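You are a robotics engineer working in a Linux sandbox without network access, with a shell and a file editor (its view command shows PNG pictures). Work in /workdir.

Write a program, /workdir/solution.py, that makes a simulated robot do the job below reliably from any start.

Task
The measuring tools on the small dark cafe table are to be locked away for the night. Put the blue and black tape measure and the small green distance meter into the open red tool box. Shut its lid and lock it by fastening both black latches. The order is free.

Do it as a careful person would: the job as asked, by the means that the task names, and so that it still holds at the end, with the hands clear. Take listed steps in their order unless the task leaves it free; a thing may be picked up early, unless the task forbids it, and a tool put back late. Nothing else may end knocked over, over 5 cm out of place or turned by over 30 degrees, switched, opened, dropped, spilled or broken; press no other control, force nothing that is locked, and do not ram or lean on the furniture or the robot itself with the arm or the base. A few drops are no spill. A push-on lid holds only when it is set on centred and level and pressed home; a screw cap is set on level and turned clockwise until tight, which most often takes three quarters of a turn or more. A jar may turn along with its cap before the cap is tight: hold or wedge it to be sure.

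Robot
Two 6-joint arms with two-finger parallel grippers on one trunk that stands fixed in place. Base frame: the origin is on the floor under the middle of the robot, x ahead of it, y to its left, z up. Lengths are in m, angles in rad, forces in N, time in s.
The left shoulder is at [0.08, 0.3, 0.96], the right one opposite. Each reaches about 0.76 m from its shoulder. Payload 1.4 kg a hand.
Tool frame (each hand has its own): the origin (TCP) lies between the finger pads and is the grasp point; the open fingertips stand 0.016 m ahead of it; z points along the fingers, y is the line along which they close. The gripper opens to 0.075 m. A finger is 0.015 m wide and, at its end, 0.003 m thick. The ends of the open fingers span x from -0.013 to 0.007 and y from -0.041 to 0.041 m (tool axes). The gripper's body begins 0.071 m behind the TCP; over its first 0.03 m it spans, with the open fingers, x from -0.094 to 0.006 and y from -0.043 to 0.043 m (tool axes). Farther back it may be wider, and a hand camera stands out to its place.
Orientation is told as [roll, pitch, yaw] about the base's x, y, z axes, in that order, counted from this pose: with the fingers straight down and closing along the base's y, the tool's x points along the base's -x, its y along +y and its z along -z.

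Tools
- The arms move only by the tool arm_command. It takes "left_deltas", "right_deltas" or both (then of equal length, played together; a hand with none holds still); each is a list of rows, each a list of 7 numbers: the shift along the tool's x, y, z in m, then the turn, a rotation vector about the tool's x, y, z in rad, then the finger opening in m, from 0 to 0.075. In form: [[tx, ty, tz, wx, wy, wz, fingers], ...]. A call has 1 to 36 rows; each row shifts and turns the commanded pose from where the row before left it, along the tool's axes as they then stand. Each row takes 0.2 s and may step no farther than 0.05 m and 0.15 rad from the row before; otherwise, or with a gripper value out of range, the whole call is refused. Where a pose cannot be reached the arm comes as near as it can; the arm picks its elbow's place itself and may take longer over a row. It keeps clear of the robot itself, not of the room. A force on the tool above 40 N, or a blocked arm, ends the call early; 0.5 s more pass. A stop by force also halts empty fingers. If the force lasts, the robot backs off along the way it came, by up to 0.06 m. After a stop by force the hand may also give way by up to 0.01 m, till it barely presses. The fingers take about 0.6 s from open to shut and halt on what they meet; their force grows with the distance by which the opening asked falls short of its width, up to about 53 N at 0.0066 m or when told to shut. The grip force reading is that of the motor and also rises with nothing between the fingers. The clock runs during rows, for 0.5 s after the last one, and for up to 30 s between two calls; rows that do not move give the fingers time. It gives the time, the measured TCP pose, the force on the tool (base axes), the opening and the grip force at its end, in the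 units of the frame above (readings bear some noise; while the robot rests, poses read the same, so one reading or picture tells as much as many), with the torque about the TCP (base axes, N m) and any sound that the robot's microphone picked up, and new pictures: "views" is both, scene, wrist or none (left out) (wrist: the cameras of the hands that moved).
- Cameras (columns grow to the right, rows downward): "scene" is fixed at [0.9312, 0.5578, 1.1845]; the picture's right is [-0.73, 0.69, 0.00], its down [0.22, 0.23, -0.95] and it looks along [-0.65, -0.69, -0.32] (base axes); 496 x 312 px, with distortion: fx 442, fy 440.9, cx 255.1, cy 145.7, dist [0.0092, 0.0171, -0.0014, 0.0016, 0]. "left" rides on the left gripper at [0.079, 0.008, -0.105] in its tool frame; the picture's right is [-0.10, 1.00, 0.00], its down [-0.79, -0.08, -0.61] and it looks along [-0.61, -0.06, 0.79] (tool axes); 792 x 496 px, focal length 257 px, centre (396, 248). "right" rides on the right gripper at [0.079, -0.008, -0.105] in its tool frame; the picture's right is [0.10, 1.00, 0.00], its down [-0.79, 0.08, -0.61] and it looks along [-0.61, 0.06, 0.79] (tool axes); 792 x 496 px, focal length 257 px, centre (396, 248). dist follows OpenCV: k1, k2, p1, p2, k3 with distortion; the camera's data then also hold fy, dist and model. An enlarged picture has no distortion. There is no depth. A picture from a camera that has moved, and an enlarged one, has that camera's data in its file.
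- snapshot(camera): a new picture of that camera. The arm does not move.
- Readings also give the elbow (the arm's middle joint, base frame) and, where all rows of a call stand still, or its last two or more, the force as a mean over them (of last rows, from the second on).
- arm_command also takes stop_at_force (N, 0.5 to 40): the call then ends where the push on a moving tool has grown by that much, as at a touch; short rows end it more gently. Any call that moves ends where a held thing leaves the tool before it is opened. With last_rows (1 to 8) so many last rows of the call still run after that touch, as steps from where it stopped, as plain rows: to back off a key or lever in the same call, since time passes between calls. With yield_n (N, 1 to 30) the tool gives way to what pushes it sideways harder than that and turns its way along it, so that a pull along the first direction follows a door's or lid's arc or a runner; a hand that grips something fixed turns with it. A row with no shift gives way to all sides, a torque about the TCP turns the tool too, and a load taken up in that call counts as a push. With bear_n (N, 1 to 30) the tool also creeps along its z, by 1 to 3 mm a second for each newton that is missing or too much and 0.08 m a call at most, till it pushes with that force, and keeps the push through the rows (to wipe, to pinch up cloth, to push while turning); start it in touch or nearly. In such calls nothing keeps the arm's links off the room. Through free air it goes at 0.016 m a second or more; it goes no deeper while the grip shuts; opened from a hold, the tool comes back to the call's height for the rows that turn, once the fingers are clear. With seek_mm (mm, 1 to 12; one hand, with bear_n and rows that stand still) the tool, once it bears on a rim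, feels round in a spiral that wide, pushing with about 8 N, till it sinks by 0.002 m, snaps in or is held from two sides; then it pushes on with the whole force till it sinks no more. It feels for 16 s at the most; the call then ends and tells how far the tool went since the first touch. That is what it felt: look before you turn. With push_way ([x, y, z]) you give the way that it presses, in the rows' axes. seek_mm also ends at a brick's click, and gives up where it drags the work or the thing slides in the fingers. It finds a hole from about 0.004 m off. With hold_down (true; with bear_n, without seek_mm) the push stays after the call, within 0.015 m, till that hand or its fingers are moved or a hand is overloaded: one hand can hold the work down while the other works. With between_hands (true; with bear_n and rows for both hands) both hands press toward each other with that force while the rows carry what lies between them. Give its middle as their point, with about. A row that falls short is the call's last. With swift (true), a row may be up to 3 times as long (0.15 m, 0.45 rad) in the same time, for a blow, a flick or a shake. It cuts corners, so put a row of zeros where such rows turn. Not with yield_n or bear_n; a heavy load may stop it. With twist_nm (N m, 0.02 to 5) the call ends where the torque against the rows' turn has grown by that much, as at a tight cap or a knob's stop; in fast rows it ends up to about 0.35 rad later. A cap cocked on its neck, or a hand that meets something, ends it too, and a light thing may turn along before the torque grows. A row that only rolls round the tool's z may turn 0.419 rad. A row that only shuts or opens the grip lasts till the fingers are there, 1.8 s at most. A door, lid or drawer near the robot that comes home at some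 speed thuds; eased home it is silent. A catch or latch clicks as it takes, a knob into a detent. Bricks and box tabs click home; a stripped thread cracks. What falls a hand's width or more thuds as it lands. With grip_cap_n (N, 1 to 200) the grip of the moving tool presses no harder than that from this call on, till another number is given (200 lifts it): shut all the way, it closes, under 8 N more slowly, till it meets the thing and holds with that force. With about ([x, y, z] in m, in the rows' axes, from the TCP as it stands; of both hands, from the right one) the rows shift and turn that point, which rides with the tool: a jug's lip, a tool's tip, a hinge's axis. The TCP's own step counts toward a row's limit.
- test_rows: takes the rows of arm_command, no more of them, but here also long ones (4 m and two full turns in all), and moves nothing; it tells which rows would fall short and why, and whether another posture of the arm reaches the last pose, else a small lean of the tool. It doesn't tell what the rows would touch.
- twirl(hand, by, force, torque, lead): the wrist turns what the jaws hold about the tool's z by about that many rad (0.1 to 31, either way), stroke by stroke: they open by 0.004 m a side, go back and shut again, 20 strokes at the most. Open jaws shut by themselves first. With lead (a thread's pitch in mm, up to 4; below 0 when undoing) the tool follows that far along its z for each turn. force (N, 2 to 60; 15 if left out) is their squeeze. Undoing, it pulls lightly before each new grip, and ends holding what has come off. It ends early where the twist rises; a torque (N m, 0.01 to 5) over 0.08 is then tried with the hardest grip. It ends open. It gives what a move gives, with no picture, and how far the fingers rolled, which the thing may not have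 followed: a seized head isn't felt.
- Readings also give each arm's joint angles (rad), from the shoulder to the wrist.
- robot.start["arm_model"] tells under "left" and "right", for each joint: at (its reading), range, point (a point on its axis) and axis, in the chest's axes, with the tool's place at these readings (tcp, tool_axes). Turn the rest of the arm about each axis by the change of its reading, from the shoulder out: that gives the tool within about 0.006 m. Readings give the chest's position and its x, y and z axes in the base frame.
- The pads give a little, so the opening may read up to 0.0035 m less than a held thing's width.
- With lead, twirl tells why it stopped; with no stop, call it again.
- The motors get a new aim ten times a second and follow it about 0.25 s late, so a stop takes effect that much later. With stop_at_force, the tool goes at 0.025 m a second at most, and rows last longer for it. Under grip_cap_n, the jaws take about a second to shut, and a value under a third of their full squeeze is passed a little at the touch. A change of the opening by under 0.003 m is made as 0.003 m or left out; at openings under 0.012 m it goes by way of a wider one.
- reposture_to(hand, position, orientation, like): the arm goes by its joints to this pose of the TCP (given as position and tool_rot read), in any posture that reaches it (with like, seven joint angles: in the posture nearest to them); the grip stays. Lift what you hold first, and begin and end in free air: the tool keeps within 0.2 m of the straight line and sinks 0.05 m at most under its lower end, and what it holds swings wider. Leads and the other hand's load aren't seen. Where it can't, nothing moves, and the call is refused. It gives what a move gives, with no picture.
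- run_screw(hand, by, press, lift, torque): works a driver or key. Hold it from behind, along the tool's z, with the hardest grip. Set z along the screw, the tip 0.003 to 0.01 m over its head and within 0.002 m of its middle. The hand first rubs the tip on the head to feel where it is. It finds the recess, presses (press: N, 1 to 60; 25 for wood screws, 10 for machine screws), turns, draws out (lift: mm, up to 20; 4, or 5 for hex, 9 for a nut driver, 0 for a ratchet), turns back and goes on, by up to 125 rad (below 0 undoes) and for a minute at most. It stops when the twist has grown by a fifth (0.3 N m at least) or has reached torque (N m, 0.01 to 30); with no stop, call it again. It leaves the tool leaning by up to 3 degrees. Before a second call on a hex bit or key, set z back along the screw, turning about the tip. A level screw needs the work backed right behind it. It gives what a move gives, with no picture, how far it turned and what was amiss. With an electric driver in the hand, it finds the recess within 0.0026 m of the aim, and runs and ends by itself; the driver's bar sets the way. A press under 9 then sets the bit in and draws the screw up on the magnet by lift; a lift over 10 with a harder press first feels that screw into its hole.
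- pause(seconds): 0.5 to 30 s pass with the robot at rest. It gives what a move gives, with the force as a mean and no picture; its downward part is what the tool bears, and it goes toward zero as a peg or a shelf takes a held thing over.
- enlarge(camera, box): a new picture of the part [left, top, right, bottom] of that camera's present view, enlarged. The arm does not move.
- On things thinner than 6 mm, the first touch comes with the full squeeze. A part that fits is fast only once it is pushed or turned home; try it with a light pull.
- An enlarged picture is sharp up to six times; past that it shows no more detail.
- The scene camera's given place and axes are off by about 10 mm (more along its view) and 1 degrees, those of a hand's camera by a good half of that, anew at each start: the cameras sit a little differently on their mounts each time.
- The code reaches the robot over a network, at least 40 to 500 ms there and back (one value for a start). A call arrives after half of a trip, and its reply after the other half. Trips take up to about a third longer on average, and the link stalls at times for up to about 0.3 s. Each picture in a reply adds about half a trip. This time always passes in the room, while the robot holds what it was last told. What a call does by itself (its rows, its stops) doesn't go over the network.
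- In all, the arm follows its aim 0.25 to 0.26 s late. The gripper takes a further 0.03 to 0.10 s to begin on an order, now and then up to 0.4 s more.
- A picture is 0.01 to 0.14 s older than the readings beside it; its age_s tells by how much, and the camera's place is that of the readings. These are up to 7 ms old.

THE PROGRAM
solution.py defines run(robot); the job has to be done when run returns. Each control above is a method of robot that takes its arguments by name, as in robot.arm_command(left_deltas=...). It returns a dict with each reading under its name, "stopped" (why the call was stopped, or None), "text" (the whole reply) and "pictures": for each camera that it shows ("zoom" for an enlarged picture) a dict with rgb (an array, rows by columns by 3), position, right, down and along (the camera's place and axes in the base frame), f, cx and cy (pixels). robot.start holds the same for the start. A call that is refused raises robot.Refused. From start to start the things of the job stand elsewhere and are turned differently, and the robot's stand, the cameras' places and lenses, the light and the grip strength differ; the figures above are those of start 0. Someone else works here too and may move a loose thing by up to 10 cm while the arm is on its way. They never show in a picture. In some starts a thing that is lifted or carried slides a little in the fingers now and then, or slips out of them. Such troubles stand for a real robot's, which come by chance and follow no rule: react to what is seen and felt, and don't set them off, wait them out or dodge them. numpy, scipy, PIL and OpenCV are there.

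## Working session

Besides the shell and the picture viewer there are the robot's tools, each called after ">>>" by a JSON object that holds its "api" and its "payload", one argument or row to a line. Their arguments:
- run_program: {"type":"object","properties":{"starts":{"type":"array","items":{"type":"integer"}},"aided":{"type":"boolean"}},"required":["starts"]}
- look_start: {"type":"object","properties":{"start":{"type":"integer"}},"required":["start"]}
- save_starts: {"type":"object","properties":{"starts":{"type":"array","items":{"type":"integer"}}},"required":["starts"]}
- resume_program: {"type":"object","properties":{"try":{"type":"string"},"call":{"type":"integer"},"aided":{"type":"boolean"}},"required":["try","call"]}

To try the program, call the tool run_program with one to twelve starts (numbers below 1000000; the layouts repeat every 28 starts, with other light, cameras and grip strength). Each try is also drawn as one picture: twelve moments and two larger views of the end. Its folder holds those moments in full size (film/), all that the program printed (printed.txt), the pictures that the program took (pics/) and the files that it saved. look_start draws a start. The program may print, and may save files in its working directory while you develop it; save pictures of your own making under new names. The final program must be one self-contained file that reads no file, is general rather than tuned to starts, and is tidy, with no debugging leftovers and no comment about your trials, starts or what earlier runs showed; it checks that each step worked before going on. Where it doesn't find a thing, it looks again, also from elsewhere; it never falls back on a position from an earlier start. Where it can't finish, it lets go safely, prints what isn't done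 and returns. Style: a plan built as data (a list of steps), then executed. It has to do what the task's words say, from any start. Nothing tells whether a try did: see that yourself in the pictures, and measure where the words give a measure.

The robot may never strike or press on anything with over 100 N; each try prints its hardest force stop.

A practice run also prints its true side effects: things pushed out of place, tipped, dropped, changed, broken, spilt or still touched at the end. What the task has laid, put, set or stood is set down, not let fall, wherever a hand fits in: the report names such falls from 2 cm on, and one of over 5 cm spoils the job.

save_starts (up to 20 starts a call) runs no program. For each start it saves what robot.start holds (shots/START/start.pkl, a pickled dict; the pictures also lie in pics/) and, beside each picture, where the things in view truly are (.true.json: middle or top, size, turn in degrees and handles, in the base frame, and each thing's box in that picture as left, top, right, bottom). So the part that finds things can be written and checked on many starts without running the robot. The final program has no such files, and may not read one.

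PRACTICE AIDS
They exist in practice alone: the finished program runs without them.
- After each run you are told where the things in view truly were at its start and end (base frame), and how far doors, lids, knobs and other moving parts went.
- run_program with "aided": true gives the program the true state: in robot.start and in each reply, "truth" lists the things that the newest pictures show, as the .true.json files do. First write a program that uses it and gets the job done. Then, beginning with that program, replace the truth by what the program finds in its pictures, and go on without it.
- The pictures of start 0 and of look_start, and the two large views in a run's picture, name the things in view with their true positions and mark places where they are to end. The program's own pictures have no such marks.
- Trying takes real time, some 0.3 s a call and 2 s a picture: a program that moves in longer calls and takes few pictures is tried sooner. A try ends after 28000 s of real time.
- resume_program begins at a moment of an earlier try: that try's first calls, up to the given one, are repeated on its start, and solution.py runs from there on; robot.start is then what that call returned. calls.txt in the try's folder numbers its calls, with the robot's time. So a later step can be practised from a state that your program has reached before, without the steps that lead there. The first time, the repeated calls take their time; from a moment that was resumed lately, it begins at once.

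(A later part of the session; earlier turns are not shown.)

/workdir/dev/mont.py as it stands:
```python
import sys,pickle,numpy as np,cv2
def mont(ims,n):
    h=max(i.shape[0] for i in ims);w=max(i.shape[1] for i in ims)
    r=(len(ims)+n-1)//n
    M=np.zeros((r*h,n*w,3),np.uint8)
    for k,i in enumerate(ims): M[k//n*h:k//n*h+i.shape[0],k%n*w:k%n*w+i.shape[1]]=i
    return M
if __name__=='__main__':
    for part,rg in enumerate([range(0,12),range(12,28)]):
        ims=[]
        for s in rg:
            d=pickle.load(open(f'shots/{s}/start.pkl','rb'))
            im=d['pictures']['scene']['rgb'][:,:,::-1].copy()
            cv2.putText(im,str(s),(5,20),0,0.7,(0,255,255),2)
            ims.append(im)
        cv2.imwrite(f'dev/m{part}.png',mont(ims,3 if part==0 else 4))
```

```bash
cd /workdir; wc -l src/*.py dev/*.py; cat src/e_arms.py src/f_job.py
```

```text
   322 src/a_geom.py
   139 src/b_solid.py
   494 src/c_sight.py
   388 src/d_plan.py
   170 src/e_arms.py
   186 src/f_job.py
    64 dev/collect.py
    35 dev/e1.py
    34 dev/e2.py
   100 dev/fit0.py
    43 dev/fit1.py
    48 dev/fit2.py
    27 dev/fit3.py
    22 dev/fit4.py
    33 dev/kin.py
    22 dev/lib.py
     8 dev/mm.py
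    16 dev/mont.py
    16 dev/summ.py
     7 dev/t1.py
    55 dev/t10.py
    17 dev/t11.py
    18 dev/t2.py
    20 dev/t3.py
    44 dev/t4.py
    19 dev/t5.py
    22 dev/t6.py
    54 dev/t7.py
    16 dev/t8.py
    17 dev/t9.py
     9 dev/u1.py
     5 dev/u2.py
    15 dev/u3.py
    39 dev/u4.py
    21 dev/u5.py
    21 dev/u6.py
     9 dev/u7.py
    14 dev/u8.py
    14 dev/v1.py
    11 dev/v2.py
    13 dev/v3.py
    19 dev/v4.py
    66 dev/wrap.py
    40 dev/xl.py
  2752 total


# ---------------------------------------------------------------- moving the arms

class Arms:
    """Turns planned postures into the robot's rows and keeps track of both hands.

    The joints are soft, so a hand lags behind its aim; the aim leads by as much to make up for it.
    """

    def __init__(self, robot, world):
        self.robot, self.world, self.reply = robot, world, robot.start
        self.grips = {hand: min(WIDE, self.opening(hand)) for hand in HANDS}
        self.aims = {hand: self.reading(hand) for hand in HANDS}
        self.leads = {hand: np.zeros(6) for hand in HANDS}
        self.loads = {hand: None for hand in HANDS}

    def joints(self, hand):
        return np.array(self.reply[hand + '_joint angles'])[self.world.chains[hand].used]

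    def reading(self, hand):
        return self.world.chains[hand].forward(self.joints(hand))

    def tool(self, hand):
        return self.world.arm(hand).forward(self.joints(hand))

    def opening(self, hand):
        return self.reply[hand + '_opening']

    def body(self, hand):
        load = self.loads[hand]
        opening = self.opening(hand) if load else self.grips[hand]
        return Body(self.world.arm(hand), opening, load_points(*load) if load else None)

    def obstacles(self, hand, hollow=False, without=None):
        if self.loads[hand]:
            without = self.loads[hand][0]
        return obstacles_for(self.world, hand, self.joints(other_hand(hand)), hollow, without)

    def led(self, hand, tools):
        lead = self.leads[hand]
        return pose(tools[..., :3, 3] + lead[:3], turn(lead[3:]) @ tools[..., :3, :3])

    def make_up(self, hand, turns=True):
        """From now on, lead by the hand's present lag."""
        aim, tool = self.aims[hand], self.reading(hand)
        self.leads[hand] = np.r_[(aim - tool)[:3, 3].clip(-0.03, 0.03),
                                 turn_of(aim[:3, :3] @ tool[:3, :3].T).clip(-0.08, 0.08) * turns]

    def rows(self, hand, path, paces):
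        """Rows that lead through the postures, each no longer than the pace there."""
        aim, tools, rows = self.aims[hand], self.led(hand, self.world.chains[hand].forward(path)), []

        def length(a, b):
            distance, angle = gap_between(a, b)
            return max(distance, 0.29 * angle)

        for k, (tool, pace) in enumerate(zip(tools, np.broadcast_to(paces, len(tools)))):
            if k + 1 < len(tools) and length(aim, tools[k + 1]) < pace:
                continue
            count = int(length(aim, tool) / (1.05 * pace)) + 1
            for goal in blend(aim, tool, np.arange(1, count + 1) / count):
                rows.append([*six_of(inverse(aim) @ goal).tolist(), self.grips[hand]])
                aim = goal
        return rows + self.still(hand)

    def still(self, hand, count=1):
        return [[0.0] * 6 + [self.grips[hand]]] * count

    def play(self, rows):
        """Play rows, for one hand or for both; tell why they ended early, if they did."""
        count = max(map(len, rows.values()))
        rows = {hand: own + self.still(hand, count - len(own)) for hand, own in rows.items()}
        for first in range(0, count, 36):
            self.reply = self.robot.arm_command(**{hand + '_deltas': rows[hand][first:first + 36] for hand in rows})
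            stop = self.reply['stopped'] or ('out of reach' if 'out of reach' in self.reply['text'] else None)
            for hand in rows:
                for row in rows[hand][first:first + 36]:
                    self.aims[hand] = self.aims[hand] @ nudge(np.array(row[:6]))
                if stop:
                    self.aims[hand] = self.led(hand, self.reading(hand))
            if stop:
                return stop
        return None

    def send(self, hand, rows):
        return self.play({hand: rows})

    def strain(self, postures, forces):
        """Let the fingertips, which touch something at these postures, press on it with these forces."""
        rows = {}
        for hand, force in forces.items():
            aim, chain = self.aims[hand], self.world.chains[hand]
            goal = self.led(hand, chain.forward(chain.straining(postures[hand], force)))
            rows[hand] = (aim, goal)
        count = max(int(max(gap_between(*ends)[0], 0.29 * gap_between(*ends)[1]) / 0.012) + 2 for ends in rows.values())
        for hand, ends in rows.items():
            way = blend(*ends, np.linspace(0, 1, count + 1))
            rows[hand] = [[*six.tolist(), self.grips[hand]] for six in six_of(inverse(way[:-1]) @ way[1:])]
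            rows[hand] += self.still(hand, 2)
        return self.play(rows)

    def glide(self, hand, path, paces):
        """Go through postures in one go."""
        stop = self.send(hand, self.rows(hand, np.array(path), paces))
        if stop:
            raise Stuck(f'the {hand} arm stopped: {stop}')

    def paces(self, hand, path, obstacles):
        paces = np.clip(0.7 * self.body(hand).gaps(path, obstacles).min(1), 0.011, 0.038)
        return ndimage.minimum_filter1d(paces, 5)

    def follow(self, hand, path, obstacles):
        """Go through a tight place, stretch by stretch, making up for the lag before each."""
        paces = self.paces(hand, path, obstacles)
        for stretch in np.array_split(np.arange(len(path)), len(path) // 7 + 1):
            self.make_up(hand)
            self.glide(hand, path[stretch], paces[stretch])

    def settle(self, hand, posture):
        """Take out what is left of the lag at a posture."""
        distance, angle = gap_between(self.tool(hand), self.world.arm(hand).forward(posture))
        if distance > 0.002 or angle > 0.015:
            self.make_up(hand)
            self.glide(hand, [posture], 0.01)

    def travel(self, hand, posture):
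        """Go to a posture through the open air."""
        stop = None
        for _ in range(3):
            distance, angle = gap_between(self.tool(hand), self.world.arm(hand).forward(posture))
            if distance < (0.015 if stop else 0.003) and angle < (0.1 if stop else 0.02):
                return
            obstacles = self.obstacles(hand)
            path = way_between(self.body(hand), obstacles, self.joints(hand), posture)
            self.make_up(hand, turns=False)
            stop = self.send(hand, self.rows(hand, path, self.paces(hand, path, obstacles)))
            if stop != 'out of reach':
                break
        if stop:
            raise Stuck(f'the {hand} arm stopped: {stop}')

    def set_grip(self, hand, opening):
        if abs(opening - self.grips[hand]) > 0.002:
            self.grips[hand] = float(opening)
            self.send(hand, self.still(hand))

    def rise(self, hand, length=0.0, way=Z):
        """Leave a tight place, the box's inside too."""
        x, y, z = spot(inverse(self.world.box()), self.tool(hand)[:3, 3])
        hollow = max(abs(x), abs(y)) < BOX_HALF and z < BOX_HEIGHT + 0.06 and self.world.lid > 0.8
        obstacles = self.obstacles(hand, hollow)
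        path = way_out(self.body(hand), obstacles, self.joints(hand), way,
                       max(length, hollow * (BOX_HEIGHT + 0.04 - z)))
        if len(path) > 1:
            self.follow(hand, path[1:], obstacles)

    def rest(self, hand):
        if np.abs(AT_REST - self.joints(hand)).max() > 0.1:
            self.rise(hand)
            self.travel(hand, AT_REST)

    def look(self, camera):
        """A new picture, with the box's outline in it taken in."""
        reply = {**self.reply, 'pictures': self.robot.snapshot(camera=camera)['pictures']}
        picture = self.world.pictures(reply)[0]
        picture.fitted = self.world.learn(picture)
        if not picture.fitted:
            picture.eye = self.world.eye(picture, self.world.state)
        return picture


# ---------------------------------------------------------------- the job

class Job:
    """The skills of which the plan is made."""

    def __init__(self, robot):
        self.robot, self.world = robot, World(robot.start)
        self.arms = Arms(robot, self.world)
        self.box_found, self.surveyed = False, set()

    # ---- finding things

    def find_box(self):
        world = self.world
        pictures = {picture.camera: picture for picture in world.pictures(self.robot.start)}
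        self.box_found = world.find_box(pictures['scene'])
        if self.box_found:
            for camera in ('scene',) + HANDS:
                if camera in HANDS and not world.learn(pictures[camera]):
                    continue
                self.notice(pictures[camera])

    def notice(self, picture):
        """Bring what is known of the loose things up to date with a picture."""
        for thing in self.world.things[::-1]:
            if not self.world.is_packed(thing) and not self.holder(thing):
                if thing.pose is None or self.world.confirm(thing, picture) is False:
                    self.world.discover(thing, picture)

    def holder(self, thing):
        return next((hand for hand, load in self.arms.loads.items() if load and load[0] is thing), None)

    def look_from(self, hand, target, wish):
        """Take a hand's camera to where it sees a point well, and look."""
        arms = self.arms
        arms.rise(hand)
        arms.set_grip(hand, WIDE)
        arms.travel(hand, plan_look(self.world, hand, arms.obstacles(hand), arms.joints(hand), target, wish))
        return arms.look(hand)

    def survey(self, hand):
        """Look at the box with the wrist rolled in three ways, to learn how the arm truly stands."""
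        if hand in self.surveyed:
            return
        if other_hand(hand) in self.surveyed:
            self.arms.rest(other_hand(hand))
        fitted = 0
        for roll in (0.0, 1.2, -1.2, 0.6, -0.6):
            target = spot(self.world.box(), (0.2, 0, 0.03))
            picture = self.look_from(hand, target, lambda q, eyes: 2 * (q[:, 5] - roll) ** 2
                                     + 30 * (np.linalg.norm(eyes - target, axis=1) - 0.32) ** 2)
            fitted += picture.fitted
            if picture.fitted:
                self.notice(picture)
            if fitted == 3:
                break
        if fitted < 2:
            raise Stuck(f'the {hand} camera does not make out the box')
        self.surveyed.add(hand)

    def inspect(self, hand, thing):
        """Look closely at a thing, aslant at its side; tell whether it was found."""
        target, side = thing.pose[:3, 3], (thing.pose @ level_frame(thing)[0])[:3, 1]

        def wish(q, eyes):
            aslant = np.abs(unit(eyes - target) @ side)
            return (40 * (np.linalg.norm(eyes - target, axis=1) - 0.24) ** 2
                    + (0 if thing.coloured else 12 * (aslant - 0.55) ** 2))

        picture = self.look_from(hand, target, wish)
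        return self.world.confirm(thing, picture) or self.world.discover(thing, picture)

    def search_for(self, thing):
        """Look for a thing all over the table and in the box."""
        world, arms = self.world, self.arms
        thing.pose = None
        if world.discover(thing, arms.look('scene')):
            return
        for hand in HANDS:
            arms.rest(other_hand(hand))
            self.survey(hand)
            for where in ((0.24, 0, 0.02), (0, 0, 0.03), (0.2, -0.12, 0.02), (0.2, 0.1, 0.02)):
                target = spot(world.box(), where)
                aside = DICE.normal(0, 0.08, 3) + (0, 0, 0.3)
                picture = self.look_from(hand, target, lambda q, eyes: 20 * ((eyes - target - aside) ** 2).sum(1))
                if thing.pose is not None or world.discover(thing, picture):
                    return
        raise Stuck(f'the {thing.name} is not to be seen')

    # ---- packing

    def take(self, thing):
        """Pick a thing up; tell with which hand, and which hand is to pack it if it is only moved."""
        world, arms = self.world, self.arms
        transfer = plan_transfer(world, thing)
        grasp, hand = transfer.grasp, transfer.grasp.hand
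        if grasp.cost > 1.6:
            raise Stuck(f'no hand fits round the {thing.name}')
        planned = thing.pose
        arms.rest(other_hand(hand))
        self.survey(hand)
        if not thing.coloured and not self.inspect(hand, thing):
            thing.pose = None
            return None
        for _ in range(3):
            if gap_between(planned, thing.pose)[0] > 0.02 or gap_between(planned, thing.pose)[1] > 0.3:
                return None
            grasp = plan_grasps(world, hand, thing, arms.obstacles(hand, without=thing), [grasp.pitch])[0]
            arms.set_grip(hand, grasp.opening)
            obstacles = arms.obstacles(hand, without=thing) + [thing_obstacle(thing, 0.012)]
            descent = way_out(arms.body(hand), obstacles, grasp.posture, Z, 0.06, 0.03)[::-1]
            if gap_between(arms.tool(hand), world.arm(hand).forward(descent[0]))[0] < 0.02 and aimed:
                break
            arms.travel(hand, descent[0])
            picture = arms.look(hand)
            aimed = world.confirm(thing, picture)
            if aimed is False:
                if not world.discover(thing, picture):
                    thing.pose = None
                return None
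            aimed = True
        arms.follow(hand, descent, obstacles, exact=True)
        arms.look(hand)
        arms.set_grip(hand, 0.0)
        width = 2 * level_frame(thing)[1][1]
        if not width - 0.008 < arms.opening(hand) < width + 0.004:
            arms.set_grip(hand, grasp.opening)
            arms.rise(hand, 0.06)
            thing.pose = None
            return None
        arms.loads[hand] = (thing, grasp.hold)
        return hand, transfer.packer

    def put(self, hand, packer):
        """Set the held thing down in the box or, for a packer, on the table."""
        world, arms = self.world, self.arms
        thing, hold = arms.loads[hand]
        later = [t for t in world.things if t is not thing and t.pose is not None and not world.is_packed(t)]
        if packer:
            setting = plan_staging(world, hand, thing, hold, packer)
        elif later:
            setting = plan_sharing(world, hand, thing, hold, later[0])
        else:
            setting = plan_packing(world, hand, thing, hold)
        in_box = inverse(world.box()) @ setting.place
        arms.rise(hand, 0.04)
        for second in (False, True):
            obstacles = arms.obstacles(hand, hollow=not packer)
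            posture = world.arm(hand).solve(world.box() @ in_box @ inverse(hold))
            descent = way_out(arms.body(hand), obstacles, posture, Z, 0.04 if packer else 0.17, 0.03)[::-1]
            if not second:
                arms.travel(hand, descent[0])
                arms.look(hand)
        arms.follow(hand, descent[:-1], obstacles, exact=True)
        stop = arms.send(hand, arms.rows(hand, descent[-1:], 0.005) + arms.still(hand), stop_at_force=14)
        arms.set_grip(hand, min(WIDE, 2 * level_frame(thing)[1][1] + 0.014))
        arms.loads[hand] = None
        place = arms.tool(hand) @ hold
        level = level_frame(thing)[0]
        heading = math.atan2(*(place @ level)[1::-1, 0])
        thing.pose = thing.resting(world.state[2] + WALL * (not packer), level[:3, :3].T, *place[:2, 3], heading)
        arms.rise(hand, 0.05)
        picture = arms.look(hand)
        world.confirm(thing, picture) or world.discover(thing, picture)

    def pack(self):
        world = self.world
        for _ in range(8):
            for thing in world.things:
                if thing.pose is None:
                    self.search_for(thing)
            loose = [thing for thing in world.things if not world.is_packed(thing)]
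            if not loose:
                return
            taken = self.take(first_to_pack(world, loose) if len(loose) == 2 else loose[0])
            if taken:
                self.put(*taken)


def run(robot):
    job = Job(robot)
    job.find_box()
    job.survey('left')
    job.pack()
```

```bash
cd /workdir; cat dev/e2.py; cat dev/wrap.py; cat dev/lib.py; cat solution.py
```

```text
def main(robot):
    job=Job(robot);job.find_box();W,A=job.world,job.arms
    job.survey('left');job.survey('right');h='right';A.rise(h);A.set_grip(h,WIDE)
    def tr(cam='scene'):
        p=A.look(cam);t=robot._truth;T('   TRUE',[t[k]['now'] for k in ('red tool box lid','red tool box first latch','red tool box second latch')],t['red tool box']['centre'],t['red tool box']['yaw'])
    f=plan_lowering(W,h,A.joints('left'));Q=lambda *n:W.arm(h).solve(f(*n))
    def tips():
        t=inverse(W.box()@lid_frame(0))@A.tool(h);T('tips',[(spot(t,(0,s*.0375,.016))*1000).round() for s in(-1,1)])
    def tip(h): return spot(inverse(W.box())@A.tool(h),(0,0,FINGERTIP))*1000
    A.travel(h,Q(W.lid-.05,0.075));tr(h)
    A.make_up(h);A.glide(h,[Q(W.lid-.05,.04)],.011);A.make_up(h);A.glide(h,[Q(W.lid-.05,b) for b in np.linspace(.04,0,5)],0.011);tips()
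    A.glide(h,[Q(b) for b in np.linspace(W.lid-.05,.07,40)],0.012);tips();W.unsettle(.003,.07);tr()
    A.make_up(h);A.glide(h,[Q(.03)],.005);tips()
    A.glide(h,[Q(0.03,b) for b in np.linspace(0,.07,18)],0.005);tips();W.unsettle(.003,.0);tr(h);tr()
    A.rise(h,0.03);A.set_grip(h,0.0);A.set_grip('left',0.0)
    f=plan_bearing(W,h,A.joints('left'))
    A.travel(h,Q(.05));A.make_up(h);A.glide(h,[Q(.002)],.01)
    B=W.box()[:3,:3];anch={'right':Q(-.002)}
    def show():
        T('tip',tip('left'),np.array(A.reply.get('left_mean force',A.reply['left_force']))@B,tip('right'),np.array(A.reply.get('right_mean force',A.reply['right_force']))@B,'dq',(A.joints('right')-anch['right'])*1000)
    hold=lambda f:B@(3+.55*f,0,-10-.55*f)
    A.strain(anch,{'right':hold(0)});show();W.unsettle(.003);tr()
    h='left'
    for side in(-1,1):
        f=plan_latching(W,h,A.joints('right'),side)
        A.travel(h,Q(1.8,0.06));tr(h)
        A.make_up(h);A.glide(h,[Q(1.8,b) for b in (.04,0.02,0)]+[Q(b) for b in np.linspace(1.8,.25,12)]+[Q(.1,.012)],0.008)
        A.settle(h,Q(.1,.012));T('tip',tip(h));A.make_up(h);A.glide(h,[Q(.1)],.006);T('tip',tip(h));tr(h);anch[h]=Q(.1)
        for F in range(6,31,3):
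            stop=A.strain(anch,{'left':B@(-F,0,0),'right':hold(F)});show();W.unsettle(.002);tr(h)
            if stop or 'click' in A.reply['text'] and F>(20 if side>0 else 0): break
        A.strain(anch,{'left':B@(0,0,0),'right':hold(0)});show()
        A.glide(h,[Q(0,b) for b in (.02,.04,.06)],0.012);W.latches[side]=0;tr(h);tr()
    A.strain(anch,{'right':np.zeros(3)});A.rise('right',.05);A.rest('right');A.rest('left');tr()
# dev wrapper: logs all calls (replayable), writes a trace file and overlays
import traceback
class Logged:
    def __init__(s,robot,replay=None):
        s._r=robot;s._log=[];s._replay=replay;s.start=robot.start if robot else replay[0][2];s._log.append(('start',{},s.start));s.Refused=getattr(robot,'Refused',ValueError);s._truth={t['name']:t for t in s.start.get('truth',[])}
    def __getattr__(s,name):
        def call(**kw):
            if s._replay:
                if len(s._log)>=len(s._replay): raise SystemExit('replay over')
                n,k,r=s._replay[len(s._log)]
                if n!=name: raise SystemExit(f'replay diverged at {len(s._log)} {n} {name}')
            else: r=getattr(s._r,name)(**kw)
            s._log.append((name,kw,r))
            for t in r.get('truth',[]): s._truth[t['name']]=t
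            if name=='arm_command':
                h='left' if 'left_deltas' in kw else 'right';odd=[l for l in r['text'].split('\n') if not l.startswith(('time','left_','right_','chest','left joints','right joints','truth'))]
                T(f"#{len(s._log)-1} t{r['time']:.0f} {h[0]} n{len(kw[h+'_deltas'])} p{np.array(r[h+'_position'])*100} F{np.array(r[h+'_force'])} o{r[h+'_opening']}",r['stopped'] or '',*[o[:200] for o in odd],depth=2)
            return r
        return call
TR=[]
def T(*a,depth=0):
    st=[f.name for f in traceback.extract_stack() if '/src/f_' in f.filename or '/src/g_' in f.filename]
    TR.append(' '.join(map(str,a))+('  <'+'/'.join(st[-2:])+'>' if depth else ''))
PICS=[]
def instrument(L):
    def wrap(cls,name,after):
        f=getattr(cls,name)
        def g(self,*a,**k):
            r=f(self,*a,**k);after(self,r,*a,**k);return r
        setattr(cls,name,g)
    def err(W,t):
        TP=true_poses(L._truth)
        if t.pose is None: return 'None'
        b=spot(inverse(W.box()),t.pose[:3,3])*1000;out=f'at {b.round()} up{np.argmax(np.abs(t.pose[2,:3]))}'
        if t.name in TP and 'box' in TP:
            P=W.box()@inverse(TP['box'])@TP[t.name];R=P[:3,:3].T@t.pose[:3,:3]
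            out+=f' err {((t.pose-P)[:3,3]*1000).round()} {(np.degrees(np.arctan2(R[1,0],R[0,0]))+90)%180-90:.0f}'
        return out
    def aft(what):
        def f(W,r,t,p):
            T(f'   {what} {t.name[0]} {p.camera} {r} {np.array(getattr(p,"note",0))} {err(W,t)}')
            if PICS and PICS[-1][0] is p: PICS[-1][2]=overlay(W,p)
        return f
    wrap(World,'confirm',aft('confirm'));wrap(World,'discover',aft('discover'))
    def looked(A,p,cam):
        W=A.world;T(f'#{len(L._log)-1} look {cam} {p.fitted} {np.array(getattr(p,"note",0))} box {W.state[:3]*1000} {np.degrees(W.state[3:5])}',depth=1);PICS.append([p,len(L._log)-1,overlay(W,p)])
    wrap(Arms,'look',looked)
    g=globals()
    for n in('plan_transfer','plan_sharing','plan_staging','plan_packing'):
        def mk(f,n):
            def w(*a,**k):
                r=f(*a,**k)
                if '/src/d_' not in traceback.extract_stack()[-2].filename: T('  ',n,'%.2f'%r.cost,*((a[1].name,r.grasp.hand,'%.2f pitch %.2f'%(r.grasp.cost,r.grasp.pitch),r.packer) if n=='plan_transfer' else (r.posture,)))
                return r
            return w
        g[n]=mk(g[n],n)
def finish(L,save=True):
    import os
    open('trace.txt','w').write('\n'.join(TR)+'\n');os.makedirs('ov',exist_ok=True)
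    for p,k,im in PICS: cv2.imwrite(f'ov/{k:03d}{p.camera[0]}.jpg',im)
    if save: pickle.dump(L._log,open('log.pkl','wb'))
def logged_run(robot,main,replay=None):
    L=Logged(robot,replay);instrument(L);t0=time.process_time()
    try: main(L)
    except Exception: e=traceback.format_exc();T(e);print(e[-600:])
    finally: T('cpu %.0f'%(time.process_time()-t0));finish(L,replay is None)
import sys,pickle,time,json,glob
sys.path.insert(0,'/workdir/dev')
for _f in sorted(glob.glob('/workdir/src/[a-y]_*.py')): exec(compile(open(_f).read(),_f,'exec'))
from mont import mont
np.set_printoptions(precision=2,suppress=True,linewidth=190)
def start(s): return pickle.load(open(f'/workdir/shots/{s}/start.pkl','rb'))
def truth(s): return {t['name']:t for c in ('scene','left','right') for t in json.load(open(f'/workdir/shots/{s}/pics/000_{c}.true.json'))['things']}
def true_poses(T):
    out={}
    if 'red tool box' in T: c=T['red tool box']['centre'];out['box']=pose((c[0],c[1],.735),about(Z,np.radians(T['red tool box']['yaw']-90)))
    if 'tape measure' in T: out['tape measure']=pose(T['tape measure']['centre'],about(Z,np.radians(T['tape measure']['yaw'])))
    if 'laser distance meter' in T: out['distance meter']=pose(T['laser distance meter']['centre'],about(Z,np.radians(T['laser distance meter']['yaw']+90)))
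    return out
def overlay(W,p,sc=1):
    im=p.rgb[:,:,::-1].copy();m=W.robot_mask(p,p.lens,p.eye);im[m>0]=im[m>0]//2+50
    T=inverse(p.eye)@W.box();part,pts,_=W.outline_marks(p,m,W.state)
    for k,q in zip(part,pts): cv2.circle(im,tuple(p.lens.pixels(spot(T@(lid_frame(W.lid) if k else np.eye(4)),q)).round().astype(int)),1,(0,255,255),-1)
    for t in W.things:
        if t.pose is not None:
            for q in carry(inverse(p.eye)@t.pose,block_points(-t.half,t.half,.008)):
                if q[2]>.02: cv2.circle(im,tuple(p.lens.pixels(q).round().astype(int)),1,(255,0,255),-1)
    return cv2.resize(im,None,fx=sc,fy=sc,interpolation=cv2.INTER_AREA)
exec(open('/workdir/dev/lib.py').read());exec(open('/workdir/dev/wrap.py').read())
exec(compile(open('/workdir/dev/e2.py').read(),'/workdir/src/g_e2.py','exec'))
def run(robot): logged_run(robot,main)
```

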